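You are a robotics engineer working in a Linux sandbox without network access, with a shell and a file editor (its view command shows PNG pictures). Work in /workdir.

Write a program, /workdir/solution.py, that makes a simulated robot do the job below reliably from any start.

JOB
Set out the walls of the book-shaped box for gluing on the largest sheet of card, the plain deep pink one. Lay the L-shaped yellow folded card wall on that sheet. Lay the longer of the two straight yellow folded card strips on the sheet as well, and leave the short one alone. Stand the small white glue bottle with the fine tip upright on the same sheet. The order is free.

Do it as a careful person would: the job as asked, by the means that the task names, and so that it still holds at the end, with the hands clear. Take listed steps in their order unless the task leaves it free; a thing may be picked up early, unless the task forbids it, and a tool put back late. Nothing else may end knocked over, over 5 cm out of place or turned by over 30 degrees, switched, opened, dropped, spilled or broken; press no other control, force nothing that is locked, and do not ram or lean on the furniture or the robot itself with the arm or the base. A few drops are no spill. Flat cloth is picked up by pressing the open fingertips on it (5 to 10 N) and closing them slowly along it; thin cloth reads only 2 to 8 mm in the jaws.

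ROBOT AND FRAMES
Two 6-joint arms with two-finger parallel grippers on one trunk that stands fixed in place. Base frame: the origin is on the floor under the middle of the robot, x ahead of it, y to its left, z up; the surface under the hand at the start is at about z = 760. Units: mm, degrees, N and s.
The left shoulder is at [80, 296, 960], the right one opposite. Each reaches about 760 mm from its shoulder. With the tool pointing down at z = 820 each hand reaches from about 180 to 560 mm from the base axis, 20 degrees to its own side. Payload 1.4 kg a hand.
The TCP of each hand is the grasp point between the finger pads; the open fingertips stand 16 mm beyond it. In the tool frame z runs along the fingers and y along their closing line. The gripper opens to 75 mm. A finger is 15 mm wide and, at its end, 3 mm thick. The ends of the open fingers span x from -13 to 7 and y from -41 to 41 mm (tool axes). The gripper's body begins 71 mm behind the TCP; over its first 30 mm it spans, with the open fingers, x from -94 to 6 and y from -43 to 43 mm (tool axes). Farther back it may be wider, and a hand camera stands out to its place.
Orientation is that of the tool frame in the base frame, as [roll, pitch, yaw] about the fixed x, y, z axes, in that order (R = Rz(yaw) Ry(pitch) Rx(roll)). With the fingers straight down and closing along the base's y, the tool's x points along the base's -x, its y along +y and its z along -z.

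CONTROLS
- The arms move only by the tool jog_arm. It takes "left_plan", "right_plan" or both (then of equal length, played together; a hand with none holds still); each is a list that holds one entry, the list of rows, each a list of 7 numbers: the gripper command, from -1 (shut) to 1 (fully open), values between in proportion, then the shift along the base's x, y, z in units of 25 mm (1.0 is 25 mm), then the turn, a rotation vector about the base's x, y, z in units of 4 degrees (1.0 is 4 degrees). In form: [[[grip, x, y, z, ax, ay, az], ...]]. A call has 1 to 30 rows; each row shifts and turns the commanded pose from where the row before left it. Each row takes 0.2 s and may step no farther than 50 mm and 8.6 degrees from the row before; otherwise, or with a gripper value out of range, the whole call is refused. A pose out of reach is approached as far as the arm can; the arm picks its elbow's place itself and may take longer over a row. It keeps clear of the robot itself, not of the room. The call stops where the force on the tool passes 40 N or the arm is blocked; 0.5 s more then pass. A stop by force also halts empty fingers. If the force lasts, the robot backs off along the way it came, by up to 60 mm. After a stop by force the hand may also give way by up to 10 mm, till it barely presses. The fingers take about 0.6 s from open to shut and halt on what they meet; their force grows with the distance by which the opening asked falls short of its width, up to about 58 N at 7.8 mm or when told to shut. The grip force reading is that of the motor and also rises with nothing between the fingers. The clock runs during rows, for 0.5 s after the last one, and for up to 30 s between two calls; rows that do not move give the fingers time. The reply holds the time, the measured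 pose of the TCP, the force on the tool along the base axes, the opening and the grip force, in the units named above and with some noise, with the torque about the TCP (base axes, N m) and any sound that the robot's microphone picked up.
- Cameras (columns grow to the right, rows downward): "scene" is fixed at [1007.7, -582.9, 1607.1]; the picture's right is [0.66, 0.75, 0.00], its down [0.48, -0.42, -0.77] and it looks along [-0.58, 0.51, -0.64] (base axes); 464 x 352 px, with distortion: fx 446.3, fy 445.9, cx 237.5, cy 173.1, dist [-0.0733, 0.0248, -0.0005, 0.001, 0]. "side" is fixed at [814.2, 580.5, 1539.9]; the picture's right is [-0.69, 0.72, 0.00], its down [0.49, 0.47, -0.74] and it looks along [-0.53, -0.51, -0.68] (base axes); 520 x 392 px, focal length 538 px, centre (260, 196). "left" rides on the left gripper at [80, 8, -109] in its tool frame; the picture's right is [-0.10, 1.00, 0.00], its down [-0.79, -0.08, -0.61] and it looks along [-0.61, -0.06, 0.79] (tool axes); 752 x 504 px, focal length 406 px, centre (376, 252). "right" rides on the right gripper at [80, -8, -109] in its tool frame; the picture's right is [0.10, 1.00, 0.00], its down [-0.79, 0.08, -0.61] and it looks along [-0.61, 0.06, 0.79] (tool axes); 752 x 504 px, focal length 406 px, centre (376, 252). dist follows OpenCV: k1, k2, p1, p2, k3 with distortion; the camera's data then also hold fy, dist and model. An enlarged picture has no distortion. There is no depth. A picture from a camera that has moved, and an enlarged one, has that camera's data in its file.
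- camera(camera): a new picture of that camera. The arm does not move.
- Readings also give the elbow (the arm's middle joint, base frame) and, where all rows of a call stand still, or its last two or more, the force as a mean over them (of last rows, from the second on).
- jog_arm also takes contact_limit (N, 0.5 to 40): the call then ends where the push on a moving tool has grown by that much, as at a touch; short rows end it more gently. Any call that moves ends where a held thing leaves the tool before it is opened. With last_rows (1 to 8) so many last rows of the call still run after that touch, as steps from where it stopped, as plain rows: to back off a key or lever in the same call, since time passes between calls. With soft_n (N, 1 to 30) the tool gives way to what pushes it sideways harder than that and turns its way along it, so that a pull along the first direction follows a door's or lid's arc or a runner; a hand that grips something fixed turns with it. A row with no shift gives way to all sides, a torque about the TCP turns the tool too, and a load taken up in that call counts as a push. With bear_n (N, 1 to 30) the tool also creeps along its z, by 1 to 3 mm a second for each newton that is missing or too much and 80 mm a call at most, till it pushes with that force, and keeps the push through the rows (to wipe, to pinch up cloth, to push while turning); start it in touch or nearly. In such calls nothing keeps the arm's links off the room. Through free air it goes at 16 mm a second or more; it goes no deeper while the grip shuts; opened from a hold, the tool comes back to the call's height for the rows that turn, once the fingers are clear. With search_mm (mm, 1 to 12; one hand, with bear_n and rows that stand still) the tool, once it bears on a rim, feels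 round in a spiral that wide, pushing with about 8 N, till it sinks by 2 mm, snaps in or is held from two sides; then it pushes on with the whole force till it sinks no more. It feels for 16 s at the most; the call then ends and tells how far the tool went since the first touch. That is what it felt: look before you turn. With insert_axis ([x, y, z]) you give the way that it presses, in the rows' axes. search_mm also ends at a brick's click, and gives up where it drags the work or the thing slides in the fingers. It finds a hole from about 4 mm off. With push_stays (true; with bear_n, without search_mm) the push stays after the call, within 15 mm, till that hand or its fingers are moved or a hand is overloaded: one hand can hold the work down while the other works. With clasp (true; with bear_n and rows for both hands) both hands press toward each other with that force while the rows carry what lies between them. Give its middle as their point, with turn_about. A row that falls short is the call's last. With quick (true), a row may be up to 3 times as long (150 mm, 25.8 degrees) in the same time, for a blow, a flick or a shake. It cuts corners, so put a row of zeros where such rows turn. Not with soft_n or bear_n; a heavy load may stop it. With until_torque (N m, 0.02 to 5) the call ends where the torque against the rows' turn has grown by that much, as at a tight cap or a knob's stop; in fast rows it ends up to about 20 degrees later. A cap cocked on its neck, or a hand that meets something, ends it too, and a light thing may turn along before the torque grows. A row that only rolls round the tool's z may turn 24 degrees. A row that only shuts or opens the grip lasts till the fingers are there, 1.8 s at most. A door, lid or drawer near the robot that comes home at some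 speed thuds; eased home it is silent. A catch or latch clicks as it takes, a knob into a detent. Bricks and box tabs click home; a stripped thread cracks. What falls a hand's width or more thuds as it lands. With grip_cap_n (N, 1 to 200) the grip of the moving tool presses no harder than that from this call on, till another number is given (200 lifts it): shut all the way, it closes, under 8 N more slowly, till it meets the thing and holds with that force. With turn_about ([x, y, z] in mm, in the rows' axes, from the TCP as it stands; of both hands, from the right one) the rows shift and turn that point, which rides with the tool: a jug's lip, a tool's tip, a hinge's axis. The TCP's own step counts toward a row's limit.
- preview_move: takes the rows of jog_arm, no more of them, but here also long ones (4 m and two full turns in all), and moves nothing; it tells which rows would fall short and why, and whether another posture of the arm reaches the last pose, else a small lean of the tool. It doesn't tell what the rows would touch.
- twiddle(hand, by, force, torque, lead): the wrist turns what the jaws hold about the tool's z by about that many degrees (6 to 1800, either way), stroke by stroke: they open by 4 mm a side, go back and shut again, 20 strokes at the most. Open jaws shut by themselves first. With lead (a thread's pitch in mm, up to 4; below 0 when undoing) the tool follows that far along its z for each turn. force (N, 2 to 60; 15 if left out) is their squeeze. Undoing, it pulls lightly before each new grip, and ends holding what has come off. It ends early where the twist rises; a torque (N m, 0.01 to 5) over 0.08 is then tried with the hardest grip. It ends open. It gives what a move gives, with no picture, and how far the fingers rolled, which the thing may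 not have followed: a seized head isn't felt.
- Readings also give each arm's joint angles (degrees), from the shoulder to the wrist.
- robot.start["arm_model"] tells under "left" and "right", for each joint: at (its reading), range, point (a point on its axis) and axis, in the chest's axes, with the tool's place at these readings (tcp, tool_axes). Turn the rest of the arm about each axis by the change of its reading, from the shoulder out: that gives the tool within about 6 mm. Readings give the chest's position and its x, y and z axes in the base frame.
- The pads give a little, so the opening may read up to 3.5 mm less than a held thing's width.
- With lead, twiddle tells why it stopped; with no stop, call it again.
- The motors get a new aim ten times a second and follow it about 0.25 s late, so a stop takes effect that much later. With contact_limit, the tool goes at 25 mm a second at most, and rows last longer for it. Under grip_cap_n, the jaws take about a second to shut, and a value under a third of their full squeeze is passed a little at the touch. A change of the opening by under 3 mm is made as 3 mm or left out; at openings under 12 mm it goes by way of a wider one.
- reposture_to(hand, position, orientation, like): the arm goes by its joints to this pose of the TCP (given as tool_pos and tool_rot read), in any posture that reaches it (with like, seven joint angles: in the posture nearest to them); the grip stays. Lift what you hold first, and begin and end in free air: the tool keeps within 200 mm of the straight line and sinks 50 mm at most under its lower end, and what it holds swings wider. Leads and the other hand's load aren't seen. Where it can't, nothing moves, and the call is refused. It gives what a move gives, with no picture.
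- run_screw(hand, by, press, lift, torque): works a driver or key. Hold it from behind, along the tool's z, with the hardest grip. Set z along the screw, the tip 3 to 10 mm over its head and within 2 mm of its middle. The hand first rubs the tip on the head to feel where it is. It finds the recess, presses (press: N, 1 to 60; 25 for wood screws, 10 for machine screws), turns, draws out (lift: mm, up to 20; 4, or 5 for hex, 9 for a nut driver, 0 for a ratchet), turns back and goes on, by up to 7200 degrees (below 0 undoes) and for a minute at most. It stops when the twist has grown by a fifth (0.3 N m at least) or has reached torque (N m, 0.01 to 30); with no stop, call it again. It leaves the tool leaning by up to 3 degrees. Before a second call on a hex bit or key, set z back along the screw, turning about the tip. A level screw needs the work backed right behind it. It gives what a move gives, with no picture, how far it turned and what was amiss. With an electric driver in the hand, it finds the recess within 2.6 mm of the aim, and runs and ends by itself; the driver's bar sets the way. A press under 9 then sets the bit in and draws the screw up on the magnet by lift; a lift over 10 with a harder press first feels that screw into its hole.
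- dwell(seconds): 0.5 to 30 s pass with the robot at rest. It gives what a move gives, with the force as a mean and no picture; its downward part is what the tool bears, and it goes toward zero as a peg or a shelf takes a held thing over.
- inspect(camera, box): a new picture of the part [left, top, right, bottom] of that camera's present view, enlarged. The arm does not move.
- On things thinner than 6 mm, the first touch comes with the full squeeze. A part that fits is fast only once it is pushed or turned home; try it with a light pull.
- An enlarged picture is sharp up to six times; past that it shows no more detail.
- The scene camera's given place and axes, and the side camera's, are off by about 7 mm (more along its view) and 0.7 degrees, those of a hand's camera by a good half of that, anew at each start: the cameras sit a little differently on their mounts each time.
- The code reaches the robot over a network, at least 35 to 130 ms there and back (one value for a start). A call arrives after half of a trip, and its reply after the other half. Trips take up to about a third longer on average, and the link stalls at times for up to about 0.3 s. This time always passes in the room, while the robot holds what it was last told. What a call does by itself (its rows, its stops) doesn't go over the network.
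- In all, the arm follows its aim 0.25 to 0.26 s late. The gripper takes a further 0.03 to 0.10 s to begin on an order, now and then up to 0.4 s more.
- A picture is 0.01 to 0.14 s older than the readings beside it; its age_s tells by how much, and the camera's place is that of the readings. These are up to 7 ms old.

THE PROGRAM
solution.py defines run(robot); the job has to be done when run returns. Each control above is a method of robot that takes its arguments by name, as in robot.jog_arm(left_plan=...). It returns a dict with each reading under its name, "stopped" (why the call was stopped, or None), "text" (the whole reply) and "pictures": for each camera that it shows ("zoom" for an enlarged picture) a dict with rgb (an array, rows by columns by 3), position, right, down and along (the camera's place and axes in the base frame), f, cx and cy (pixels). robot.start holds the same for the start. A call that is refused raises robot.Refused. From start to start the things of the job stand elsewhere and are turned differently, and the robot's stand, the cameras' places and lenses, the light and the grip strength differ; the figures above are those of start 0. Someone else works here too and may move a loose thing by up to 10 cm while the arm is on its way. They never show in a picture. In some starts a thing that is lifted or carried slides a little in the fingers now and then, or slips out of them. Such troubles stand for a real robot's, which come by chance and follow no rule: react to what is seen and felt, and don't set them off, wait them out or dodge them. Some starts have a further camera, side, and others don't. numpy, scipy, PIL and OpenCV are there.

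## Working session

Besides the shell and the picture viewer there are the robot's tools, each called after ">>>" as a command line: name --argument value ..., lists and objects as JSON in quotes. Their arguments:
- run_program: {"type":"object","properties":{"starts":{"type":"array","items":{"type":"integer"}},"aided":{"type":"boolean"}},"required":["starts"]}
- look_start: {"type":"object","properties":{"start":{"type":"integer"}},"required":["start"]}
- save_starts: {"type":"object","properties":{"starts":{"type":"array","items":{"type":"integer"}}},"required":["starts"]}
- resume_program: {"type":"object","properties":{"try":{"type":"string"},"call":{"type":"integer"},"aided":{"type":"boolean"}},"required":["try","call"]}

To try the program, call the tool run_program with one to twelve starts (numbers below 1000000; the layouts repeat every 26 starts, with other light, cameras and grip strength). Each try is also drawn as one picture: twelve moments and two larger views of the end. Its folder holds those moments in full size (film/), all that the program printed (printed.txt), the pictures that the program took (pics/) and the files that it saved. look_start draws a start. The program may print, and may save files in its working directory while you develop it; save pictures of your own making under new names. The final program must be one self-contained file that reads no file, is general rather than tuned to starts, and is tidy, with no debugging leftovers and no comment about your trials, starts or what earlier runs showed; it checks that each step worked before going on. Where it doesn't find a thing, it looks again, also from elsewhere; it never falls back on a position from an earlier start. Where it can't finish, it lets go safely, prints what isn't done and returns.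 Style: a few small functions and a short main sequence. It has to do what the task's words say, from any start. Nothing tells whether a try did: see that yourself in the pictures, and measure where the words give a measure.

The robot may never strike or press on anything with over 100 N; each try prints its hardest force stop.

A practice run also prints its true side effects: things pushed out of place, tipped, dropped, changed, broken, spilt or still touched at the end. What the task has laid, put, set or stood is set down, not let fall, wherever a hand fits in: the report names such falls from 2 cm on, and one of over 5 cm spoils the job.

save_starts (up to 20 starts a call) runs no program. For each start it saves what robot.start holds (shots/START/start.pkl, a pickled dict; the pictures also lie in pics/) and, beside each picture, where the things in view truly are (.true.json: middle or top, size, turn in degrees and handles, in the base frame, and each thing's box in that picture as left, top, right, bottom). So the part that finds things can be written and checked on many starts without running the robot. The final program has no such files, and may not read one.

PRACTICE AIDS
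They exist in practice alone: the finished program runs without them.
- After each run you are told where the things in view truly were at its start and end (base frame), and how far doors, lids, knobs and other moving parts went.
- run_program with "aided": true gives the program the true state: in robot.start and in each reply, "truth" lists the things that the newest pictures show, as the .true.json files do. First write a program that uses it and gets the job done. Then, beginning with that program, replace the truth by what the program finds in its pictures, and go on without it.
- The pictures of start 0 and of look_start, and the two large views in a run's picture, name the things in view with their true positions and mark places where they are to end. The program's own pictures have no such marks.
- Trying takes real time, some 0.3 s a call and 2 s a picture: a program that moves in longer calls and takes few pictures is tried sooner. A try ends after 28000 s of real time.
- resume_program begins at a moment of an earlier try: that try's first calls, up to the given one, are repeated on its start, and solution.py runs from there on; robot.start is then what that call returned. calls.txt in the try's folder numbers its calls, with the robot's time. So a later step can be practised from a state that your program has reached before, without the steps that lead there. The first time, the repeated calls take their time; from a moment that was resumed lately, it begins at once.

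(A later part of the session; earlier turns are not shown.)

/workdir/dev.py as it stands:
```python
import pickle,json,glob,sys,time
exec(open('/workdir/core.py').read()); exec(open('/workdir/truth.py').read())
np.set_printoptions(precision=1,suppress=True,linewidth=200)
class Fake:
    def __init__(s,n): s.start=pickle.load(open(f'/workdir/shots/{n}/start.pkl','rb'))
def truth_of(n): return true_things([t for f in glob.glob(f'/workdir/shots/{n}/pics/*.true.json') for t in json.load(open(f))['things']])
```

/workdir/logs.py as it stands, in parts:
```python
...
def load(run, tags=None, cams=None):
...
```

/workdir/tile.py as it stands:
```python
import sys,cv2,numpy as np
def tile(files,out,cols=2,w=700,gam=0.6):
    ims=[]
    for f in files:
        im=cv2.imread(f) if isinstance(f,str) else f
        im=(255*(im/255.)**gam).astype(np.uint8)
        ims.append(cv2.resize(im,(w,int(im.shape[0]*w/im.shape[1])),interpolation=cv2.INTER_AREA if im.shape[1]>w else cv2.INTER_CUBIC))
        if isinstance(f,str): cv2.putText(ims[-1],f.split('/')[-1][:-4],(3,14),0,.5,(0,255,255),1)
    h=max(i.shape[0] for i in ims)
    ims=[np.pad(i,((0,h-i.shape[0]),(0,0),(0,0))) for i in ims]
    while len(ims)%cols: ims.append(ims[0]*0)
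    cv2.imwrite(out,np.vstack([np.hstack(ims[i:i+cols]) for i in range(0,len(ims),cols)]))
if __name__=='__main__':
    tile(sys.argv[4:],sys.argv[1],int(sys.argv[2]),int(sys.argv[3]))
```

>>> run_program --starts '[129,130,137,141,142,143,144,147,148,152]'

```text
start 129: the program ran to its end; ended at 206 s after 143 calls; force stops 0; side effects: none; picture: runs/010_start129/film.png
truly, at the start (base frame, mm): folded card corner middle [293.0, -38.0, 769.0], turned 3.0 degrees; sheet of card middle [530.0, -150.0, 762.0], turned 0.0 degrees; long folded card strip middle [356.0, -187.0, 768.0], turned 0.0 degrees; fine-tip glue bottle middle [229.0, -312.0, 801.0], turned -48.0 degrees; yellow fold middle [294.0, 44.0, 791.0], turned to 0.0 degrees (shut -8.0, open 21.0); yellow fold middle [331.0, 46.0, 801.0], turned to 0.0 degrees (shut -8.0, open 21.0); yellow fold middle [234.0, -48.0, 794.0], turned to 0.0 degrees (shut -9.0, open 23.0); yellow fold middle [295.0, 44.0, 786.0], turned to 0.0 degrees (shut -6.0, open 14.0); yellow fold middle [234.0, -48.0, 788.0], turned to 0.0 degrees (shut -7.0, open 15.0); yellow fold middle [232.0, 6.0, 782.0], turned to 0.0 degrees (shut -4.0, open 15.0); yellow fold middle [333.0, 45.0, 793.0], turned to 0.0 degrees (shut -6.0, open 14.0); yellow fold middle [257.0, 43.0, 782.0], turned to 0.0 degrees (shut -5.0, open 16.0); yellow fold middle [232.0, 6.0, 780.0], turned to 0.0 degrees (shut -6.0, open 14.0); yellow fold middle [296.0, 44.0, 780.0], turned to 0.0 degrees (shut -6.0, open 12.0); yellow fold middle [258.0, 43.0, 779.0], turned to 0.0 degrees (shut -6.0, open 14.0); yellow fold middle [234.0, -49.0, 782.0], turned to 0.0 degrees (shut -6.0, open 14.0)
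truly, at the end (base frame, mm): folded card corner middle [545.0, -217.0, 771.0], turned 90.0 degrees; sheet of card middle [543.0, -153.0, 762.0], turned -1.0 degrees; long folded card strip middle [557.0, -131.0, 769.0], turned 75.0 degrees; fine-tip glue bottle middle [498.0, -51.0, 803.0], turned -107.0 degrees; yellow fold middle [228.0, 450.0, 765.0], turned to 0.0 degrees (shut -67.0, open 109.0); yellow fold middle [243.0, 450.0, 765.0], turned to -0.0 degrees (shut -67.0, open 109.0); yellow fold middle [257.0, 450.0, 765.0], turned to 0.0 degrees (shut -67.0, open 109.0); yellow fold middle [272.0, 450.0, 765.0], turned to 0.0 degrees (shut -67.0, open 109.0); yellow fold middle [279.0, 450.0, 765.0], turned to 0.0 degrees (shut -67.0, open 109.0); card blank middle [475.0, -510.0, 760.0], turned -88.0 degrees
truly, parts that move: yellow fold turns from -8 (shut) to 21 (open) degrees: 0 at the start, 0 to 0 on the way, 0 at the end; yellow fold turns from -8 (shut) to 21 (open) degrees: 0 at the start, 0 to 0 on the way, 0 at the end; yellow fold turns from -9 (shut) to 23 (open) degrees: 0 at the start, 0 to 0 on the way, 0 at the end; yellow fold turns from -6 (shut) to 14 (open) degrees: 0 at the start, 0 to 0 on the way, 0 at the end; yellow fold turns from -7 (shut) to 15 (open) degrees: 0 at the start, 0 to 0 on the way, 0 at the end; yellow fold turns from -4 (shut) to 15 (open) degrees: 0 at the start, 0 to 0 on the way, 0 at the end; yellow fold turns from -6 (shut) to 14 (open) degrees: 0 at the start, 0 to 0 on the way, 0 at the end; yellow fold turns from -5 (shut) to 16 (open) degrees: 0 at the start, 0 to 0 on the way, 0 at the end
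All three things are on the sheet.

start 130: the program ran to its end; ended at 291 s after 169 calls; force stops 0; side effects: none; picture: runs/010_start130/film.png
truly, at the start (base frame, mm): folded card corner middle [330.0, 368.0, 770.0], turned 125.0 degrees; sheet of card middle [530.0, 50.0, 762.0], turned 0.0 degrees; long folded card strip middle [356.0, 13.0, 768.0], turned 0.0 degrees; fine-tip glue bottle middle [369.0, -58.0, 801.0], turned -161.0 degrees; yellow fold middle [368.0, 322.0, 795.0], turned to 0.0 degrees (shut -9.0, open 23.0); yellow fold middle [324.0, 292.0, 783.0], turned to 0.0 degrees (shut -4.0, open 15.0); yellow fold middle [369.0, 323.0, 789.0], turned to 0.0 degrees (shut -7.0, open 15.0); yellow fold middle [324.0, 292.0, 780.0], turned to 0.0 degrees (shut -6.0, open 14.0); yellow fold middle [324.0, 293.0, 776.0], turned to 0.0 degrees (shut -6.0, open 11.0); yellow fold middle [350.0, -7.0, 767.0], turned to -0.0 degrees (shut -41.0, open 135.0); yellow fold middle [369.0, 323.0, 783.0], turned to 0.0 degrees (shut -6.0, open 14.0); yellow fold middle [357.0, -2.0, 768.0], turned to -0.0 degrees (shut -43.0, open 133.0); yellow fold middle [324.0, 293.0, 773.0], turned to 0.0 degrees (shut -5.0, open 9.0); yellow fold middle [413.0, 352.0, 807.0], turned to 0.0 degrees (shut -9.0, open 23.0); yellow fold middle [356.0, 3.0, 768.0], turned to -0.0 degrees (shut -45.0, open 131.0); yellow fold middle [370.0, 324.0, 778.0], turned to 0.0 degrees (shut -6.0, open 12.0)
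truly, at the end (base frame, mm): folded card corner middle [523.0, 17.0, 771.0], turned 1.0 degrees; sheet of card middle [530.0, 50.0, 762.0], turned 0.0 degrees; long folded card strip middle [536.0, 163.0, 769.0], turned 0.0 degrees; fine-tip glue bottle middle [535.0, -44.0, 803.0], turned 139.0 degrees; yellow fold middle [236.0, 593.0, 765.0], turned to 0.0 degrees (shut -40.0, open 40.0); yellow fold middle [250.0, 593.0, 765.0], turned to 0.0 degrees (shut -40.0, open 40.0); yellow fold middle [265.0, 593.0, 765.0], turned to 0.0 degrees (shut -40.0, open 40.0); yellow fold middle [236.0, 650.0, 765.0], turned to 0.0 degrees (shut -67.0, open 109.0); short folded card strip middle [250.0, 650.0, 765.0], turned -90.0 degrees; yellow fold middle [265.0, 650.0, 765.0], turned to -0.0 degrees (shut -67.0, open 109.0); yellow fold middle [279.0, 650.0, 765.0], turned to 0.0 degrees (shut -67.0, open 109.0)
truly, parts that move: yellow fold turns from -9 (shut) to 23 (open) degrees: 0 at the start, 0 to 0 on the way, 0 at the end; yellow fold turns from -4 (shut) to 15 (open) degrees: 0 at the start, 0 to 0 on the way, 0 at the end; yellow fold turns from -7 (shut) to 15 (open) degrees: 0 at the start, 0 to 0 on the way, 0 at the end; yellow fold turns from -6 (shut) to 14 (open) degrees: 0 at the start, 0 to 0 on the way, 0 at the end; yellow fold turns from -6 (shut) to 11 (open) degrees: 0 at the start, 0 to 0 on the way, 0 at the end; yellow fold turns from -41 (shut) to 135 (open) degrees: -0 at the start, -0 to -0 on the way, -0 at the end; yellow fold turns from -6 (shut) to 14 (open) degrees: 0 at the start, 0 to 0 on the way, 0 at the end; yellow fold turns from -43 (shut) to 133 (open) degrees: -0 at the start, -0 to -0 on the way, -0 at the end
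All three things are on the sheet.

start 137: the program ran to its end; ended at 235 s after 164 calls; force stops 0; side effects: none; picture: runs/010_start137/film.png
truly, at the start (base frame, mm): folded card corner middle [415.0, 178.0, 769.0], turned -93.0 degrees; sheet of card middle [630.0, -50.0, 762.0], turned 0.0 degrees; long folded card strip middle [456.0, -87.0, 768.0], turned 0.0 degrees; fine-tip glue bottle middle [465.0, -263.0, 801.0], turned 176.0 degrees; yellow fold middle [367.0, -103.0, 766.0], turned to 0.0 degrees (shut -40.0, open 40.0); yellow fold middle [367.0, -98.0, 766.0], turned to -0.1 degrees (shut -40.0, open 40.0); yellow fold middle [367.0, -93.0, 767.0], turned to -0.1 degrees (shut -40.0, open 40.0); yellow fold middle [367.0, -87.0, 767.0], turned to -0.1 degrees (shut -40.0, open 40.0); yellow fold middle [367.0, -82.0, 767.0], turned to -0.0 degrees (shut -40.0, open 40.0); yellow fold middle [367.0, -77.0, 767.0], turned to 0.0 degrees (shut -40.0, open 40.0); yellow fold middle [336.0, 493.0, 765.0], turned to 0.0 degrees (shut -40.0, open 40.0); yellow fold middle [343.0, 493.0, 765.0], turned to -0.0 degrees (shut -40.0, open 40.0); yellow fold middle [350.0, 493.0, 765.0], turned to 0.0 degrees (shut -40.0, open 40.0); yellow fold middle [357.0, 493.0, 765.0], turned to -0.0 degrees (shut -40.0, open 40.0); yellow fold middle [364.0, 493.0, 765.0], turned to 0.0 degrees (shut -40.0, open 40.0); yellow fold middle [372.0, 493.0, 765.0], turned to -0.0 degrees (shut -40.0, open 40.0)
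truly, at the end (base frame, mm): folded card corner middle [627.0, -21.0, 771.0], turned 1.0 degrees; sheet of card middle [628.0, -51.0, 762.0], turned -1.0 degrees; long folded card strip middle [643.0, -157.0, 769.0], turned 0.0 degrees; fine-tip glue bottle middle [614.0, -65.0, 803.0], turned -124.0 degrees; yellow fold middle [336.0, 493.0, 765.0], turned to 0.0 degrees (shut -40.0, open 40.0); yellow fold middle [336.0, 550.0, 765.0], turned to 0.0 degrees (shut -67.0, open 109.0); yellow fold middle [350.0, 493.0, 765.0], turned to 0.0 degrees (shut -40.0, open 40.0); short folded card strip middle [350.0, 550.0, 765.0], turned -90.0 degrees; yellow fold middle [336.0, 607.0, 765.0], turned to 0.0 degrees (shut -40.0, open 40.0); yellow fold middle [364.0, 493.0, 765.0], turned to 0.0 degrees (shut -40.0, open 40.0); yellow fold middle [350.0, 607.0, 765.0], turned to 0.0 degrees (shut -40.0, open 40.0); yellow fold middle [365.0, 550.0, 765.0], turned to -0.0 degrees (shut -67.0, open 109.0); yellow fold middle [365.0, 607.0, 765.0], turned to 0.0 degrees (shut -40.0, open 40.0); yellow fold middle [379.0, 550.0, 765.0], turned to 0.0 degrees (shut -67.0, open 109.0)
truly, parts that move: yellow fold turns from -40 (shut) to 40 (open) degrees: 0 at the start, -0.1 to 0 on the way, -0.1 at the end; yellow fold turns from -40 (shut) to 40 (open) degrees: -0.1 at the start, -0.1 to -0.1 on the way, -0.1 at the end; yellow fold turns from -40 (shut) to 40 (open) degrees: -0 at the start, -0 to -0 on the way, 0 at the end; yellow fold turns from -40 (shut) to 40 (open) degrees: 0 at the start, 0 to 0 on the way, 0 at the end; yellow fold turns from -40 (shut) to 40 (open) degrees: 0 at the start, 0 to 0 on the way, 0 at the end; yellow fold turns from -40 (shut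) to 40 (open) degrees: 0 at the start, 0 to 0 on the way, 0 at the end; yellow fold turns from -67 (shut) to 109 (open) degrees: 0 at the start, 0 to 0 on the way, 0 at the end; yellow fold turns from -67 (shut) to 109 (open) degrees: 0 at the start, 0 to 0 on the way, 0 at the end
All three things are on the sheet.

start 141: the program ran to its end; ended at 287 s after 204 calls; force stops 0; side effects: none; picture: runs/010_start141/film.png
truly, at the start (base frame, mm): folded card corner middle [440.0, 318.0, 770.0], turned 89.0 degrees; sheet of card middle [630.0, 0.0, 762.0], turned 0.0 degrees; long folded card strip middle [456.0, -37.0, 768.0], turned 0.0 degrees; fine-tip glue bottle middle [329.0, -154.0, 801.0], turned 126.0 degrees; yellow fold middle [367.0, -53.0, 766.0], turned to 0.0 degrees (shut -40.0, open 40.0); yellow fold middle [367.0, -48.0, 766.0], turned to -0.1 degrees (shut -40.0, open 40.0); yellow fold middle [367.0, -43.0, 767.0], turned to -0.1 degrees (shut -40.0, open 40.0); yellow fold middle [367.0, -37.0, 767.0], turned to -0.1 degrees (shut -40.0, open 40.0); yellow fold middle [367.0, -32.0, 767.0], turned to -0.0 degrees (shut -40.0, open 40.0); yellow fold middle [391.0, 260.0, 783.0], turned to 0.0 degrees (shut -4.0, open 15.0); yellow fold middle [367.0, -27.0, 767.0], turned to 0.0 degrees (shut -40.0, open 40.0); yellow fold middle [445.0, 258.0, 795.0], turned to 0.0 degrees (shut -9.0, open 23.0); yellow fold middle [392.0, 260.0, 776.0], turned to 0.0 degrees (shut -6.0, open 11.0); yellow fold middle [446.0, 259.0, 789.0], turned to 0.0 degrees (shut -7.0, open 15.0); yellow fold middle [392.0, 260.0, 769.0], turned to 0.0 degrees (shut -4.0, open 8.0); yellow fold middle [446.0, 259.0, 783.0], turned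 to 0.0 degrees (shut -6.0, open 14.0)
truly, at the end (base frame, mm): folded card corner middle [628.0, 34.0, 771.0], turned -6.0 degrees; sheet of card middle [628.0, -2.0, 762.0], turned 1.0 degrees; fine-tip glue bottle middle [616.0, 59.0, 803.0], turned 158.0 degrees; yellow fold middle [336.0, 543.0, 765.0], turned to 0.0 degrees (shut -40.0, open 40.0); yellow fold middle [336.0, 600.0, 765.0], turned to 0.0 degrees (shut -67.0, open 109.0); yellow fold middle [350.0, 543.0, 765.0], turned to 0.0 degrees (shut -40.0, open 40.0); short folded card strip middle [350.0, 600.0, 765.0], turned -90.0 degrees; yellow fold middle [364.0, 543.0, 765.0], turned to 0.0 degrees (shut -40.0, open 40.0); yellow fold middle [365.0, 600.0, 765.0], turned to -0.0 degrees (shut -67.0, open 109.0); yellow fold middle [379.0, 600.0, 765.0], turned to 0.0 degrees (shut -67.0, open 109.0)
truly, parts that move: yellow fold turns from -40 (shut) to 40 (open) degrees: 0 at the start, -0.1 to 0 on the way, 0 at the end; yellow fold turns from -40 (shut) to 40 (open) degrees: -0.1 at the start, -0.1 to -0.1 on the way, -0.1 at the end; yellow fold turns from -40 (shut) to 40 (open) degrees: -0 at the start, -0 to -0 on the way, -0 at the end; yellow fold turns from -4 (shut) to 15 (open) degrees: 0 at the start, 0 to 0 on the way, 0 at the end; yellow fold turns from -9 (shut) to 23 (open) degrees: 0 at the start, 0 to 0 on the way, 0 at the end; yellow fold turns from -6 (shut) to 11 (open) degrees: 0 at the start, 0 to 0 on the way, 0 at the end; yellow fold turns from -7 (shut) to 15 (open) degrees: 0 at the start, 0 to 0 on the way, 0 at the end; yellow fold turns from -4 (shut) to 8 (open) degrees: 0 at the start, 0 to 0 on the way, 0 at the end
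All three things are on the sheet.

start 142: the program ran to its end; ended at 217 s after 158 calls; force stops 0; side effects: none; picture: runs/010_start142/film.png
truly, at the start (base frame, mm): folded card corner middle [357.0, 72.0, 769.0], turned -86.0 degrees; sheet of card middle [580.0, 0.0, 762.0], turned 0.0 degrees; long folded card strip middle [406.0, -37.0, 768.0], turned 0.0 degrees; fine-tip glue bottle middle [366.0, -111.0, 801.0], turned -156.0 degrees; yellow fold middle [347.0, 131.0, 794.0], turned to 0.0 degrees (shut -9.0, open 23.0); yellow fold middle [346.0, 130.0, 788.0], turned to 0.0 degrees (shut -7.0, open 15.0); yellow fold middle [293.0, 128.0, 805.0], turned to 0.0 degrees (shut -9.0, open 23.0); yellow fold middle [346.0, 130.0, 782.0], turned to 0.0 degrees (shut -6.0, open 14.0); yellow fold middle [401.0, 133.0, 782.0], turned to 0.0 degrees (shut -4.0, open 15.0); yellow fold middle [292.0, 127.0, 797.0], turned to 0.0 degrees (shut -7.0, open 15.0); yellow fold middle [401.0, 133.0, 780.0], turned to 0.0 degrees (shut -6.0, open 14.0); yellow fold middle [346.0, 130.0, 777.0], turned to 0.0 degrees (shut -6.0, open 12.0); yellow fold middle [401.0, 133.0, 776.0], turned to 0.0 degrees (shut -6.0, open 11.0); yellow fold middle [345.0, 130.0, 771.0], turned to 0.0 degrees (shut -5.0, open 11.0); yellow fold middle [291.0, 127.0, 788.0], turned to 0.0 degrees (shut -6.0, open 14.0); yellow fold middle [400.0, 133.0, 772.0], turned to 0.0 degrees (shut -5.0, open 9.0)
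truly, at the end (base frame, mm): folded card corner middle [586.0, 59.0, 771.0], turned -89.0 degrees; sheet of card middle [580.0, 0.0, 762.0], turned 0.0 degrees; long folded card strip middle [517.0, -26.0, 769.0], turned 91.0 degrees; fine-tip glue bottle middle [619.0, -91.0, 803.0], turned 144.0 degrees; yellow fold middle [286.0, 543.0, 765.0], turned to 0.0 degrees (shut -40.0, open 40.0); yellow fold middle [300.0, 543.0, 765.0], turned to 0.0 degrees (shut -40.0, open 40.0); yellow fold middle [286.0, 600.0, 765.0], turned to 0.0 degrees (shut -67.0, open 109.0); short folded card strip middle [300.0, 600.0, 765.0], turned -90.0 degrees; yellow fold middle [315.0, 600.0, 765.0], turned to -0.0 degrees (shut -67.0, open 109.0); yellow fold middle [329.0, 600.0, 765.0], turned to 0.0 degrees (shut -67.0, open 109.0)
truly, parts that move: yellow fold turns from -9 (shut) to 23 (open) degrees: 0 at the start, 0 to 0 on the way, 0 at the end; yellow fold turns from -7 (shut) to 15 (open) degrees: 0 at the start, 0 to 0 on the way, 0 at the end; yellow fold turns from -9 (shut) to 23 (open) degrees: 0 at the start, 0 to 0 on the way, 0 at the end; yellow fold turns from -6 (shut) to 14 (open) degrees: 0 at the start, 0 to 0 on the way, 0 at the end; yellow fold turns from -4 (shut) to 15 (open) degrees: 0 at the start, 0 to 0 on the way, 0 at the end; yellow fold turns from -7 (shut) to 15 (open) degrees: 0 at the start, 0 to 0 on the way, 0 at the end; yellow fold turns from -6 (shut) to 14 (open) degrees: 0 at the start, 0 to 0 on the way, 0 at the end; yellow fold turns from -6 (shut) to 12 (open) degrees: 0 at the start, 0 to 0 on the way, 0 at the end
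All three things are on the sheet.

start 143: the program ran to its end; ended at 226 s after 157 calls; force stops 0; side effects: none; picture: runs/010_start143/film.png
truly, at the start (base frame, mm): folded card corner middle [317.0, 127.0, 769.0], turned -90.0 degrees; sheet of card middle [530.0, -50.0, 762.0], turned 0.0 degrees; long folded card strip middle [356.0, -87.0, 768.0], turned 0.0 degrees; fine-tip glue bottle middle [355.0, -132.0, 801.0], turned 74.0 degrees; yellow fold middle [399.0, 83.0, 801.0], turned to 0.0 degrees (shut -8.0, open 21.0); yellow fold middle [312.0, 186.0, 795.0], turned to 0.0 degrees (shut -9.0, open 23.0); yellow fold middle [257.0, 187.0, 806.0], turned to 0.0 degrees (shut -9.0, open 23.0); yellow fold middle [400.0, 120.0, 792.0], turned to 0.0 degrees (shut -8.0, open 21.0); yellow fold middle [311.0, 186.0, 789.0], turned to 0.0 degrees (shut -7.0, open 15.0); yellow fold middle [398.0, 82.0, 793.0], turned to 0.0 degrees (shut -6.0, open 14.0); yellow fold middle [400.0, 119.0, 787.0], turned to 0.0 degrees (shut -6.0, open 14.0); yellow fold middle [256.0, 187.0, 797.0], turned to 0.0 degrees (shut -7.0, open 15.0); yellow fold middle [399.0, 81.0, 785.0], turned to 0.0 degrees (shut -6.0, open 12.0); yellow fold middle [400.0, 119.0, 781.0], turned to 0.0 degrees (shut -6.0, open 12.0); yellow fold middle [310.0, 186.0, 777.0], turned to 0.0 degrees (shut -6.0, open 12.0); yellow fold middle [366.0, 185.0, 784.0], turned to 0.0 degrees (shut -4.0, open 15.0)
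truly, at the end (base frame, mm): folded card corner middle [521.0, -81.0, 771.0], turned -178.0 degrees; sheet of card middle [531.0, -50.0, 762.0], turned 0.0 degrees; long folded card strip middle [482.0, -27.0, 769.0], turned 90.0 degrees; fine-tip glue bottle middle [596.0, 59.0, 803.0], turned 134.0 degrees; yellow fold middle [236.0, 493.0, 765.0], turned to 0.0 degrees (shut -40.0, open 40.0); yellow fold middle [236.0, 550.0, 765.0], turned to 0.0 degrees (shut -67.0, open 109.0); yellow fold middle [250.0, 493.0, 765.0], turned to 0.0 degrees (shut -40.0, open 40.0); short folded card strip middle [250.0, 550.0, 765.0], turned -90.0 degrees; yellow fold middle [236.0, 607.0, 765.0], turned to 0.0 degrees (shut -40.0, open 40.0); yellow fold middle [264.0, 493.0, 765.0], turned to 0.0 degrees (shut -40.0, open 40.0); yellow fold middle [265.0, 550.0, 765.0], turned to -0.0 degrees (shut -67.0, open 109.0); yellow fold middle [250.0, 607.0, 765.0], turned to 0.0 degrees (shut -40.0, open 40.0); yellow fold middle [279.0, 550.0, 765.0], turned to 0.0 degrees (shut -67.0, open 109.0); yellow fold middle [265.0, 607.0, 765.0], turned to 0.0 degrees (shut -40.0, open 40.0); card blank middle [475.0, -410.0, 760.0], turned -88.0 degrees
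truly, parts that move: yellow fold turns from -8 (shut) to 21 (open) degrees: 0 at the start, 0 to 0 on the way, 0 at the end; yellow fold turns from -9 (shut) to 23 (open) degrees: 0 at the start, 0 to 0 on the way, 0 at the end; yellow fold turns from -9 (shut) to 23 (open) degrees: 0 at the start, 0 to 0 on the way, 0 at the end; yellow fold turns from -8 (shut) to 21 (open) degrees: 0 at the start, 0 to 0 on the way, 0 at the end; yellow fold turns from -7 (shut) to 15 (open) degrees: 0 at the start, 0 to 0 on the way, 0 at the end; yellow fold turns from -6 (shut) to 14 (open) degrees: 0 at the start, 0 to 0 on the way, 0 at the end; yellow fold turns from -6 (shut) to 14 (open) degrees: 0 at the start, 0 to 0 on the way, 0 at the end; yellow fold turns from -7 (shut) to 15 (open) degrees: 0 at the start, 0 to 0 on the way, 0 at the end
All three things are on the sheet.

start 144: the program ran to its end; ended at 205 s after 149 calls; force stops 0; side effects: none; picture: runs/010_start144/film.png
truly, at the start (base frame, mm): folded card corner middle [389.0, 200.0, 769.0], turned -160.0 degrees; sheet of card middle [580.0, -100.0, 762.0], turned 0.0 degrees; long folded card strip middle [407.0, -136.0, 768.0], turned -3.0 degrees; fine-tip glue bottle middle [312.0, -169.0, 801.0], turned -109.0 degrees; yellow fold middle [376.0, 108.0, 801.0], turned to 0.0 degrees (shut -8.0, open 21.0); yellow fold middle [374.0, 108.0, 793.0], turned to 0.0 degrees (shut -6.0, open 14.0); yellow fold middle [374.0, 108.0, 786.0], turned to 0.0 degrees (shut -6.0, open 12.0); yellow fold middle [374.0, 108.0, 779.0], turned to 0.0 degrees (shut -5.0, open 10.0); yellow fold middle [411.0, 120.0, 793.0], turned to 0.0 degrees (shut -8.0, open 21.0); yellow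 fold middle [373.0, 108.0, 773.0], turned to 0.0 degrees (shut -5.0, open 9.0); yellow fold middle [410.0, 120.0, 787.0], turned to 0.0 degrees (shut -6.0, open 14.0); yellow fold middle [373.0, 108.0, 767.0], turned to 0.0 degrees (shut -4.0, open 7.0); yellow fold middle [410.0, 120.0, 782.0], turned to 0.0 degrees (shut -6.0, open 12.0); yellow fold middle [374.0, 108.0, 763.0], turned to 0.0 degrees (shut -4.0, open 6.0); yellow fold middle [410.0, 120.0, 776.0], turned to 0.0 degrees (shut -5.0, open 10.0); yellow fold middle [399.0, -155.0, 767.0], turned to -0.0 degrees (shut -41.0, open 135.0)
truly, at the end (base frame, mm): folded card corner middle [588.0, -37.0, 771.0], turned -90.0 degrees; sheet of card middle [580.0, -100.0, 762.0], turned 0.0 degrees; long folded card strip middle [590.0, -193.0, 769.0], turned 0.0 degrees; fine-tip glue bottle middle [540.0, -80.0, 803.0], turned -140.0 degrees; yellow fold middle [286.0, 500.0, 765.0], turned to 0.0 degrees (shut -67.0, open 109.0); short folded card strip middle [300.0, 500.0, 765.0], turned -90.0 degrees; yellow fold middle [314.0, 500.0, 765.0], turned to -0.0 degrees (shut -67.0, open 109.0); yellow fold middle [329.0, 500.0, 765.0], turned to 0.0 degrees (shut -67.0, open 109.0)
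truly, parts that move: yellow fold turns from -8 (shut) to 21 (open) degrees: 0 at the start, 0 to 0 on the way, 0 at the end; yellow fold turns from -6 (shut) to 14 (open) degrees: 0 at the start, 0 to 0 on the way, 0 at the end; yellow fold turns from -6 (shut) to 12 (open) degrees: 0 at the start, 0 to 0 on the way, 0 at the end; yellow fold turns from -5 (shut) to 10 (open) degrees: 0 at the start, 0 to 0 on the way, 0 at the end; yellow fold turns from -8 (shut) to 21 (open) degrees: 0 at the start, 0 to 0 on the way, 0 at the end; yellow fold turns from -5 (shut) to 9 (open) degrees: 0 at the start, 0 to 0 on the way, 0 at the end; yellow fold turns from -6 (shut) to 14 (open) degrees: 0 at the start, 0 to 0 on the way, 0 at the end; yellow fold turns from -4 (shut) to 7 (open) degrees: 0 at the start, 0 to 0 on the way, 0 at the end
All three things are on the sheet.

start 147: the program ran to its end; ended at 212 s after 155 calls; force stops 0; side effects: none; picture: runs/010_start147/film.png
truly, at the start (base frame, mm): folded card corner middle [377.0, 246.0, 770.0], turned 158.0 degrees; sheet of card middle [580.0, -100.0, 762.0], turned 0.0 degrees; long folded card strip middle [406.0, -137.0, 768.0], turned 0.0 degrees; fine-tip glue bottle middle [346.0, -237.0, 801.0], turned 73.0 degrees; yellow fold middle [306.0, 186.0, 801.0], turned to 0.0 degrees (shut -8.0, open 21.0); yellow fold middle [340.0, 172.0, 791.0], turned to 0.0 degrees (shut -8.0, open 21.0); yellow fold middle [339.0, 172.0, 786.0], turned to 0.0 degrees (shut -6.0, open 14.0); yellow fold middle [305.0, 187.0, 793.0], turned to 0.0 degrees (shut -6.0, open 14.0); yellow fold middle [374.0, 157.0, 782.0], turned to 0.0 degrees (shut -5.0, open 16.0); yellow fold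 middle [339.0, 172.0, 780.0], turned to 0.0 degrees (shut -6.0, open 12.0); yellow fold middle [304.0, 187.0, 785.0], turned to 0.0 degrees (shut -6.0, open 12.0); yellow fold middle [374.0, 157.0, 776.0], turned to 0.0 degrees (shut -6.0, open 12.0); yellow fold middle [339.0, 173.0, 775.0], turned to 0.0 degrees (shut -5.0, open 10.0); yellow fold middle [339.0, 173.0, 770.0], turned to 0.0 degrees (shut -5.0, open 9.0); yellow fold middle [304.0, 188.0, 778.0], turned to 0.0 degrees (shut -5.0, open 10.0); yellow fold middle [374.0, 158.0, 768.0], turned to 0.0 degrees (shut -4.0, open 7.0)
truly, at the end (base frame, mm): folded card corner middle [575.0, -69.0, 771.0], turned 0.0 degrees; sheet of card middle [580.0, -100.0, 762.0], turned 0.0 degrees; long folded card strip middle [591.0, -208.0, 769.0], turned 0.0 degrees; fine-tip glue bottle middle [600.0, -115.0, 803.0], turned 13.0 degrees; yellow fold middle [286.0, 500.0, 765.0], turned to 0.0 degrees (shut -67.0, open 109.0); yellow fold middle [286.0, 443.0, 765.0], turned to 0.0 degrees (shut -40.0, open 40.0); short folded card strip middle [300.0, 500.0, 765.0], turned -90.0 degrees; yellow fold middle [300.0, 443.0, 765.0], turned to 0.0 degrees (shut -40.0, open 40.0); yellow fold middle [314.0, 500.0, 765.0], turned to -0.0 degrees (shut -67.0, open 109.0); yellow fold middle [315.0, 557.0, 765.0], turned to 0.0 degrees (shut -40.0, open 40.0); yellow fold middle [314.0, 443.0, 765.0], turned to 0.0 degrees (shut -40.0, open 40.0); yellow fold middle [329.0, 500.0, 765.0], turned to 0.0 degrees (shut -67.0, open 109.0)
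truly, parts that move: yellow fold turns from -8 (shut) to 21 (open) degrees: 0 at the start, 0 to 0 on the way, 0 at the end; yellow fold turns from -8 (shut) to 21 (open) degrees: 0 at the start, 0 to 0 on the way, 0 at the end; yellow fold turns from -6 (shut) to 14 (open) degrees: 0 at the start, 0 to 0 on the way, 0 at the end; yellow fold turns from -6 (shut) to 14 (open) degrees: 0 at the start, 0 to 0 on the way, 0 at the end; yellow fold turns from -5 (shut) to 16 (open) degrees: 0 at the start, 0 to 0 on the way, 0 at the end; yellow fold turns from -6 (shut) to 12 (open) degrees: 0 at the start, 0 to 0 on the way, 0 at the end; yellow fold turns from -6 (shut) to 12 (open) degrees: 0 at the start, 0 to 0 on the way, 0 at the end; yellow fold turns from -6 (shut) to 12 (open) degrees: 0 at the start, 0 to 0 on the way, 0 at the end
All three things are on the sheet.

start 148: the program ran to its end; ended at 217 s after 158 calls; force stops 0; side effects: none; picture: runs/010_start148/film.png
truly, at the start (base frame, mm): folded card corner middle [320.0, 275.0, 770.0], turned 146.0 degrees; sheet of card middle [530.0, -50.0, 762.0], turned 0.0 degrees; long folded card strip middle [356.0, -87.0, 768.0], turned 0.0 degrees; fine-tip glue bottle middle [389.0, -228.0, 801.0], turned 51.0 degrees; yellow fold middle [299.0, 189.0, 782.0], turned to 0.0 degrees (shut -5.0, open 16.0); yellow fold middle [299.0, 189.0, 776.0], turned to 0.0 degrees (shut -6.0, open 12.0); yellow fold middle [341.0, 203.0, 783.0], turned to 0.0 degrees (shut -4.0, open 15.0); yellow fold middle [342.0, 203.0, 780.0], turned to 0.0 degrees (shut -6.0, open 14.0); yellow fold middle [299.0, 189.0, 772.0], turned to 0.0 degrees (shut -5.0, open 9.0); yellow fold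 middle [269.0, 210.0, 791.0], turned to 0.0 degrees (shut -8.0, open 21.0); yellow fold middle [342.0, 203.0, 776.0], turned to 0.0 degrees (shut -6.0, open 11.0); yellow fold middle [299.0, 189.0, 768.0], turned to 0.0 degrees (shut -4.0, open 7.0); yellow fold middle [342.0, 204.0, 773.0], turned to 0.0 degrees (shut -5.0, open 9.0); yellow fold middle [268.0, 211.0, 786.0], turned to 0.0 degrees (shut -6.0, open 14.0); yellow fold middle [299.0, 189.0, 762.0], turned to 0.0 degrees (shut -3.0, open 4.0); yellow fold middle [342.0, 204.0, 769.0], turned to 0.0 degrees (shut -4.0, open 8.0)
truly, at the end (base frame, mm): folded card corner middle [520.0, -74.0, 771.0], turned -1.0 degrees; sheet of card middle [528.0, -47.0, 762.0], turned -2.0 degrees; long folded card strip middle [531.0, 65.0, 769.0], turned -1.0 degrees; fine-tip glue bottle middle [527.0, -140.0, 803.0], turned 49.0 degrees; yellow fold middle [229.0, 550.0, 765.0], turned to 0.0 degrees (shut -67.0, open 109.0); yellow fold middle [236.0, 493.0, 765.0], turned to 0.0 degrees (shut -40.0, open 40.0); yellow fold middle [236.0, 550.0, 765.0], turned to 0.0 degrees (shut -67.0, open 109.0); yellow fold middle [250.0, 493.0, 765.0], turned to 0.0 degrees (shut -40.0, open 40.0); short folded card strip middle [250.0, 550.0, 765.0], turned -90.0 degrees; yellow fold middle [264.0, 493.0, 765.0], turned to 0.0 degrees (shut -40.0, open 40.0); yellow fold middle [265.0, 550.0, 765.0], turned to -0.0 degrees (shut -67.0, open 109.0); yellow fold middle [279.0, 550.0, 765.0], turned to 0.0 degrees (shut -67.0, open 109.0); card blank middle [475.0, -410.0, 760.0], turned -88.0 degrees
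truly, parts that move: yellow fold turns from -5 (shut) to 16 (open) degrees: 0 at the start, 0 to 0 on the way, 0 at the end; yellow fold turns from -6 (shut) to 12 (open) degrees: 0 at the start, 0 to 0 on the way, 0 at the end; yellow fold turns from -4 (shut) to 15 (open) degrees: 0 at the start, 0 to 0.4 on the way, 0.4 at the end; yellow fold turns from -6 (shut) to 14 (open) degrees: 0 at the start, 0 to 0 on the way, 0 at the end; yellow fold turns from -5 (shut) to 9 (open) degrees: 0 at the start, 0 to 0 on the way, 0 at the end; yellow fold turns from -8 (shut) to 21 (open) degrees: 0 at the start, 0 to 0 on the way, 0 at the end; yellow fold turns from -6 (shut) to 11 (open) degrees: 0 at the start, 0 to 0.2 on the way, 0.2 at the end; yellow fold turns from -4 (shut) to 7 (open) degrees: 0 at the start, 0 to 0 on the way, 0 at the end
All three things are on the sheet.

start 152: the program ran to its end; ended at 208 s after 157 calls; force stops 0; side effects: none; picture: runs/010_start152/film.png
truly, at the start (base frame, mm): folded card corner middle [373.0, 239.0, 770.0], turned -89.0 degrees; sheet of card middle [580.0, 0.0, 762.0], turned 0.0 degrees; long folded card strip middle [406.0, -37.0, 768.0], turned 0.0 degrees; fine-tip glue bottle middle [357.0, -253.0, 801.0], turned 155.0 degrees; yellow fold middle [286.0, 543.0, 765.0], turned to 0.0 degrees (shut -40.0, open 40.0); yellow fold middle [293.0, 543.0, 765.0], turned to -0.0 degrees (shut -40.0, open 40.0); yellow fold middle [300.0, 543.0, 765.0], turned to 0.0 degrees (shut -40.0, open 40.0); yellow fold middle [307.0, 543.0, 765.0], turned to -0.0 degrees (shut -40.0, open 40.0); yellow fold middle [314.0, 543.0, 765.0], turned to 0.0 degrees (shut -40.0, open 40.0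); yellow fold middle [322.0, 543.0, 765.0], turned to -0.0 degrees (shut -40.0, open 40.0); yellow fold middle [311.0, 299.0, 806.0], turned to 0.0 degrees (shut -9.0, open 23.0); yellow fold middle [279.0, 600.0, 765.0], turned to 0.0 degrees (shut -67.0, open 109.0); yellow fold middle [286.0, 600.0, 765.0], turned to 0.0 degrees (shut -67.0, open 109.0); yellow fold middle [310.0, 298.0, 797.0], turned to 0.0 degrees (shut -7.0, open 15.0); yellow fold middle [293.0, 600.0, 765.0], turned to -0.0 degrees (shut -67.0, open 109.0); short folded card strip middle [300.0, 600.0, 765.0], turned -90.0 degrees
truly, at the end (base frame, mm): folded card corner middle [583.0, 63.0, 771.0], turned -89.0 degrees; sheet of card middle [580.0, 0.0, 762.0], turned 0.0 degrees; long folded card strip middle [588.0, -105.0, 769.0], turned 0.0 degrees; fine-tip glue bottle middle [536.0, 18.0, 803.0], turned -116.0 degrees; yellow fold middle [286.0, 543.0, 765.0], turned to 0.0 degrees (shut -40.0, open 40.0); yellow fold middle [300.0, 543.0, 765.0], turned to 0.0 degrees (shut -40.0, open 40.0); yellow fold middle [286.0, 600.0, 765.0], turned to 0.0 degrees (shut -67.0, open 109.0); yellow fold middle [314.0, 543.0, 765.0], turned to 0.0 degrees (shut -40.0, open 40.0); short folded card strip middle [300.0, 600.0, 765.0], turned -90.0 degrees; yellow fold middle [307.0, 600.0, 765.0], turned to 0.0 degrees (shut -67.0, open 109.0); yellow fold middle [315.0, 600.0, 765.0], turned to -0.0 degrees (shut -67.0, open 109.0); yellow fold middle [286.0, 657.0, 765.0], turned to 0.0 degrees (shut -40.0, open 40.0); yellow fold middle [322.0, 600.0, 765.0], turned to 0.0 degrees (shut -67.0, open 109.0); yellow fold middle [329.0, 600.0, 765.0], turned to 0.0 degrees (shut -67.0, open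 109.0); yellow fold middle [300.0, 657.0, 765.0], turned to 0.0 degrees (shut -40.0, open 40.0); yellow fold middle [315.0, 657.0, 765.0], turned to 0.0 degrees (shut -40.0, open 40.0)
truly, parts that move: yellow fold turns from -40 (shut) to 40 (open) degrees: 0 at the start, 0 to 0 on the way, 0 at the end; yellow fold turns from -40 (shut) to 40 (open) degrees: 0 at the start, 0 to 0 on the way, 0 at the end; yellow fold turns from -40 (shut) to 40 (open) degrees: 0 at the start, 0 to 0 on the way, 0 at the end; yellow fold turns from -9 (shut) to 23 (open) degrees: 0 at the start, 0 to 0 on the way, 0 at the end; yellow fold turns from -67 (shut) to 109 (open) degrees: 0 at the start, 0 to 0 on the way, 0 at the end; yellow fold turns from -67 (shut) to 109 (open) degrees: 0 at the start, 0 to 0 on the way, 0 at the end; yellow fold turns from -7 (shut) to 15 (open) degrees: 0 at the start, 0 to 0 on the way, 0 at the end; yellow fold turns from -67 (shut) to 109 (open) degrees: -0 at the start, -0 to -0 on the way, -0 at the end
All three things are on the sheet.
```

```bash
cd /workdir && for r in runs/010_start{129,141,130}; do echo "== $r"; cut -c1-230 $r/notes.txt | head -24; done; grep -h "let go" runs/010*/notes.txt | awk '{print $(NF-5),$(NF-4),$(NF-3),$(NF-2),$(NF-1),$NF}' | paste - - -
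```

```text
== runs/010_start129
calib [ 530.5 -154.8   -0.3] [0.8 0.7 0.7 0.8 0.8 0.6 1.  0.6 0.8] [array([-0.1, -0.4,  0.4,  0.1, -1.8, -1.7, -2.3,  2.4, -1.4]), array([ 0.5,  0.3,  0.5,  2.8, -2.6,  0.8, 13.5,  2.4, -2.2])]
survey0 t52 2 maps [ 530.6 -154.9   -0.2] strip [ 350. -193.    1.] m-161 wall [295. -44.   2.] m-199 short [632. 578.  -9.] m-621 bottle [ 228. -318.    0.] m-209
move0 strip right [15.   0.   2.5  0. ] 25.0 [ 550.6 -139.    74.8]
  close [-1.5 -0.7 -0.5] strip [ 348. -194.    0.]
  let go [1.3, 1.3, 1.3] 1.3 [0.1 0.3 0.4] [1.4, 1.1, 1.8]
survey1 t110 2 maps [ 543.3 -157.7   -1.7] wall [295. -44.   2.] m-216 strip [ 558. -142.   73.] m45 short [615. 587. 121.] m-660 bottle [ 228. -318.    0.] m-218
move1 bottle right [  0.   0.  17. 345.] 0.0 [498.1 -60.4 298.3]
  close [0.8 2.2 0. ] bottle [ 229. -316.    0.]
  let go [1.3, 26.0, 26.0, 26.0] 26.0 [-0.2  0.1  1.9] [-0.7, -1.0, 1.6]
survey2 t153 2 maps [ 543.4 -157.8   -1.7] wall [295. -44.   2.] m-216 strip [ 558. -142.   73.] m45 short [610. 585. 125.] m-657 bottle [498. -56.   0.] m35
move2 wall right [ 0.  83.5  4.   0. ] 0.0 [ 541.6 -221.8   88.3]
  close [-0.8  2.2 -0.5] wall [294. -42.   2.]
  let go [26.0, 12.3, 12.3, 12.3] 12.3 [ 1.  -0.8  1.3] [-3.2, -0.1, 1.0]
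survey3 t205 2 maps [ 543.4 -157.8   -1.7] wall [ 546. -220.   90.] m9 strip [ 558. -142.   73.] m45 short [610. 578. 101.] m-650 bottle [498. -56.   0.] m35
== runs/010_start141
calib [634.4   0.5   0.1] [0.7 0.8 0.7 1.  0.9 0.8 0.8 0.8 0.8 1. ] [array([-0.2, -0.7,  0.8,  0.9, -0.9, -3.2,  5.6,  5.1, -3.7]), array([ 0.3, -0.1,  0.6,  0.2,  0.1,  2.2,  2.9, -1.9, -0.4])]
survey0 t61 2 maps [634.4   0.7   0.1] strip [454. -39.   0.] m-161 wall [445. 319.  90.] m-234 short [360. 610.  90.] m-517 bottle [ 333. -154.    0.] m-210
move0 strip right [-15.    0.    2.5   0. ] 37.0 [ 634.7 -111.3    0.1]
  close [-0.8 -1.5  0. ] strip [453. -41.   0.]
  let go [1.7, 1.7, 1.4] 1.4 [1.9 0.6 1.1] [0.6, -0.1, 2.4]
survey1 t126 2 maps [632.5  -1.9   0.2] wall [445. 320.  89.] m-239 short [359. 609.  91.] m-520 strip [ 638. -108.    0.] m15 bottle [ 333. -154.    0.] m-208
move1 bottle left [  0.   0.  17. 300.] 37.0 [616.3  62.   30.2]
  close [-3.  -2.2  0. ] bottle [ 330. -156.    0.]
  let go [1.4, 26.2, 26.2, 26.2] 26.2 [ 1.6 -0.2  0.2] [-0.5, 0.0, 3.0]
survey2 t185 2 maps [632.4  -1.9   0.1] wall [445. 320.  89.] m-239 short [360. 609.  90.] m-519 strip [ 636. -110.    0.] m16 bottle [622.  58.   0.] m76
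move2 wall left [-58.5  45.    4.  -90. ] 31.0 [602.3  46.    0.1]
  close [-1.5  0.7 -0.5] wall [444. 320.  89.]
  let go [26.2, 12.0, 11.5, 11.3] 11.3 [ 0.5 -2.1  1.5] [-5.7, 1.7, 3.4]
survey3 t236 2 maps [650.    0.7  -7. ] wall [610.  55.   0.] m-16 short [359. 608.  91.] m-478 strip [ 640. -110.    0.] m10 bottle [622.  58.   0.] m58
move3 wall left [-20.   83.5   4.    0. ] 37.0 [634.1  34.9  -7. ]
  close [-1.5  1.5  0. ] wall [609.  56.   0.]
  let go [11.3, 12.0, 12.0, 12.0] 12.0 [-0.8  1.   1. ] [-2.5, 0.2, 0.7]
survey4 t286 2 maps [632.1  -1.6   1.2] wall [632.  34. 353.] m15 strip [ 638. -109.    0.] m16 short [360. 609.  90.] m-524 bottle [619.  59.   0.] m75
== runs/010_start130
calib [533.5  49.9  -0.1] [0.7 0.8 0.7 1.  0.9 0.8 0.6 0.8 0.7 0.8] [array([-0.3, -0.5,  0.5,  2.6, -2.1, -0.7,  6.8,  8.1, -5. ]), array([ 0.2, -0.6,  0.6, -0.6,  1.5,  0.9, -1.5, -4.4, -3.4])]
survey0 t72 4 maps [533.7  49.9  -0.2] strip [352.   8.   0.] m-162 wall [330. 370. 124.] m-210 short [252. 645.  91.] m-502 bottle [370. -59.   0.] m-72
move0 bottle right [ 0.  0. 17. 90.] 25.0 [533.4 -46.1 299.8]
  close [-1.5  0.   0. ] bottle [368. -59.   0.]
  let go [25.9, 25.9, 25.9] 25.9 [ 0.  -1.7  0.1] [-4.3, -2.1, 1.6]
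survey1 t141 4 maps [533.6  49.9  -0.2] strip [352.   8.   0.] m-162 wall [329. 370. 124.] m-211 short [252. 645.  91.] m-502 bottle [534. -48.   0.] m38
move1 strip left [0.  0.  2.5 0. ] 18.0 [533.9 161.9  -0.2]
  close [ 2.2  0.8 -0.5] strip [354.   9.  -1.]
  let go [25.9, 1.6, 1.6, 1.6] 1.6 [-1.8  0.4  0.9] [-0.7, -0.9, 2.3]
survey2 t214 4 maps [533.5  49.7  -0.2] strip [532. 162.   0.] m17 wall [330. 370. 124.] m-209 bottle [537. -45.   0.] m41
move2 wall left [-58.5  25.    4.  -90. ] 18.0 [523.4  17.7  -0.2]
  close [-2.9 -1.   0. ] wall [327. 369. 124.]
  let go [1.6, 11.5, 11.3, 11.3] 11.3 [ 1.2 -1.1  1.7] [-0.3, 0.6, 0.3]
survey3 t283 3 maps [534.   49.6  -0.2] strip [535. 160.   0.] m19 wall [526.  16.   0.] m26 bottle [538. -45.   0.] m41
[0.1 0.3 0.4] [1.4, 1.1, 1.8]	[-0.2 0.1 1.9] [-0.7, -1.0, 1.6]	1. -0.8 1.3] [-3.2, -0.1, 1.0]
0. -1.7 0.1] [-4.3, -2.1, 1.6]	[-1.8 0.4 0.9] [-0.7, -0.9, 2.3]	1.2 -1.1 1.7] [-0.3, 0.6, 0.3]
[4.4 1.4 2.1] [2.0, 0.3, 2.4]	-0.1 1. ] [0.2, 0.1, 0.5]	2. -1.2 1.5] [2.6, -1.7, 2.6]
[1.9 0.6 1.1] [0.6, -0.1, 2.4]	1.6 -0.2 0.2] [-0.5, 0.0, 3.0]	0.5 -2.1 1.5] [-5.7, 1.7, 3.4]
1. 1. ] [-2.5, 0.2, 0.7]	[4.1 2. 0.7] [0.2, -0.3, 1.5]	2. -0.2 1.7] [-0.2, -1.1, 2.2]
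[1.2 0. 0.5] [-0.3, -0.7, 2.5]	1. -1. ] [-8.1, 2.5, 2.1]	[1. 0.6 1.4] [1.7, 0.1, 2.6]
[4.5 1.5 1.9] [-5.3, -1.8, 2.0]	[2.8 0.7 0.8] [-1.4, 0.1, 1.9]	1.2 -0.4 -0.8] [-0.4, -0.1, 1.4]
[-0.2 -1.4 -0.1] [-3.8, 2.7, 0.8]	[1.3 0.7 1.3] [-1.2, 0.0, 2.0]	1.7 1. -0.5] [-7.1, -1.0, 1.5]
0.1 -1.1 0.9] [0.0, 0.8, 1.8]	[0.6 0.4 3.1] [0.6, -0.2, 0.9]	[-1.3 2.2 -0.3] [-1.7, 0.8, 1.5]
[-0.7 0.6 1.8] [5.1, -2.9, 0.7]	[5.4 2.6 2.3] [3.5, 2.6, 2.8]	[1.5 0.2 1.4] [1.6, 2.2, 1.3]
0.3 -0.7 1.1] [-2.5, 1.9, 2.4]		
```

View /workdir/runs/010_start141/film.png

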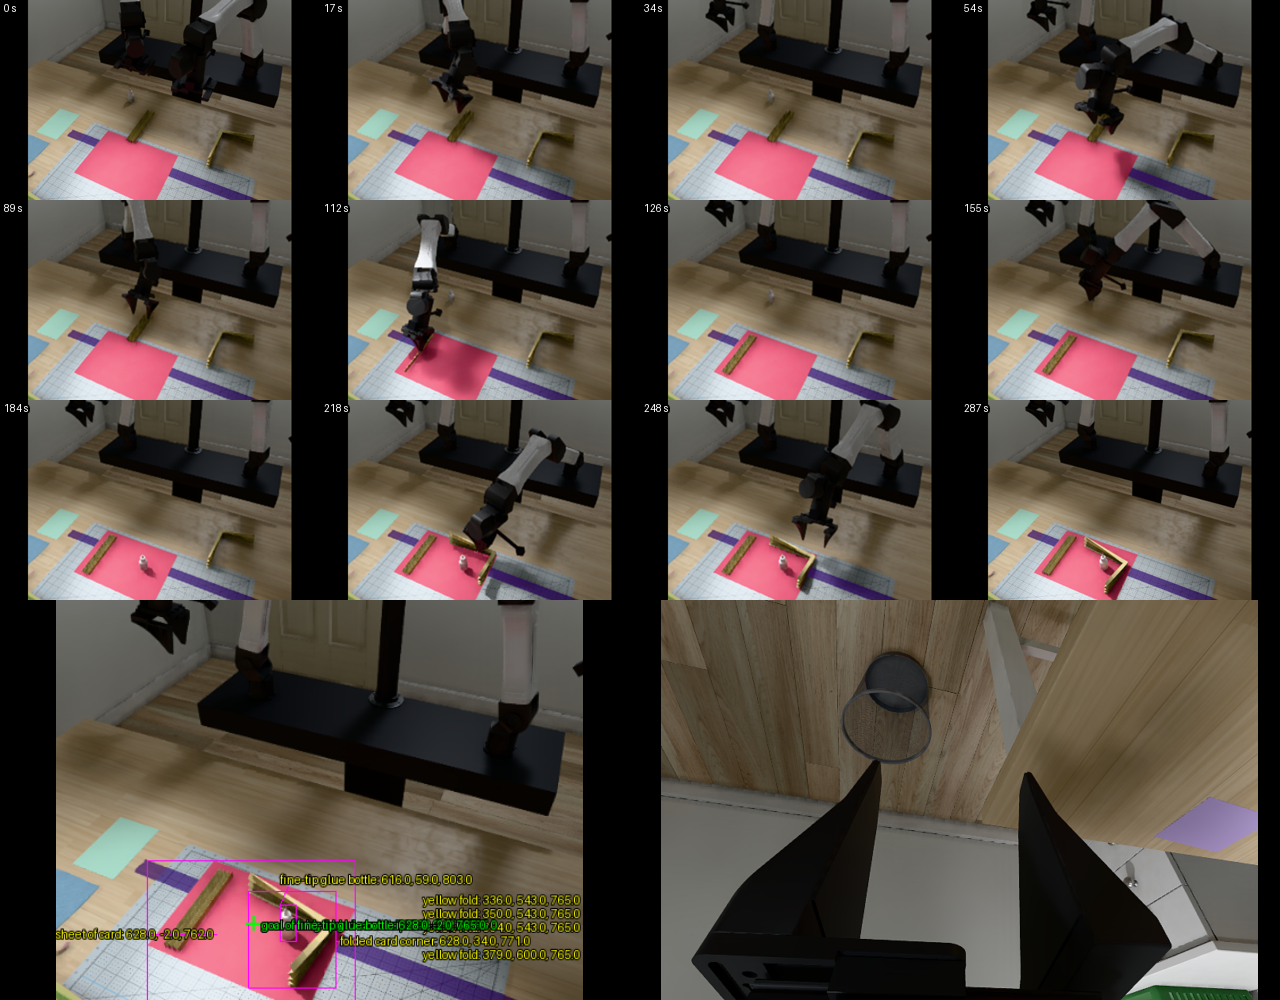

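```bash
cd /workdir && ls runs/010_start129 runs/010_start129/film; sed -n 38,66p runs/010_start129/calls.txt | cut -c1-200; python - <<'E'
exec(open('logs.py').read())
V=load('010_start129',['move0'])
tile([v.rgb[...,::-1].copy() for v in V]+sorted(glob.glob('runs/010_start129/film/*'))[3:7],'v/a.png',4,470,.7)
E
```

```text
runs/010_start129:
calls.txt
film
film.png
log.pkl
notes.txt
pics
printed.txt
solution.py

runs/010_start129/film:
00_0s.png
01_10s.png
02_29s.png
03_43s.png
04_69s.png
05_82s.png
06_104s.png
07_117s.png
08_138s.png
09_153s.png
10_187s.png
11_206s.png
38 70.0 s camera
39 70.3 s inspect
40 70.5 s inspect
41 72.2 s jog_arm
42 73.8 s jog_arm
43 74.6 s jog_arm
44 76.3 s jog_arm
45 77.2 s jog_arm
46 81.9 s jog_arm
47 83.3 s jog_arm
48 84.7 s jog_arm
49 85.4 s jog_arm
50 91.4 s jog_arm
51 92.2 s jog_arm
52 93.1 s jog_arm
53 93.8 s jog_arm
54 95.2 s jog_arm
55 96.0 s jog_arm
56 97.3 s jog_arm
57 97.4 s camera
58 100.0 s jog_arm
59 101.6 s jog_arm
60 103.6 s jog_arm
61 109.6 s jog_arm
62 109.6 s inspect
63 109.7 s inspect
64 109.8 s inspect
65 109.9 s inspect
66 110.0 s inspect
```

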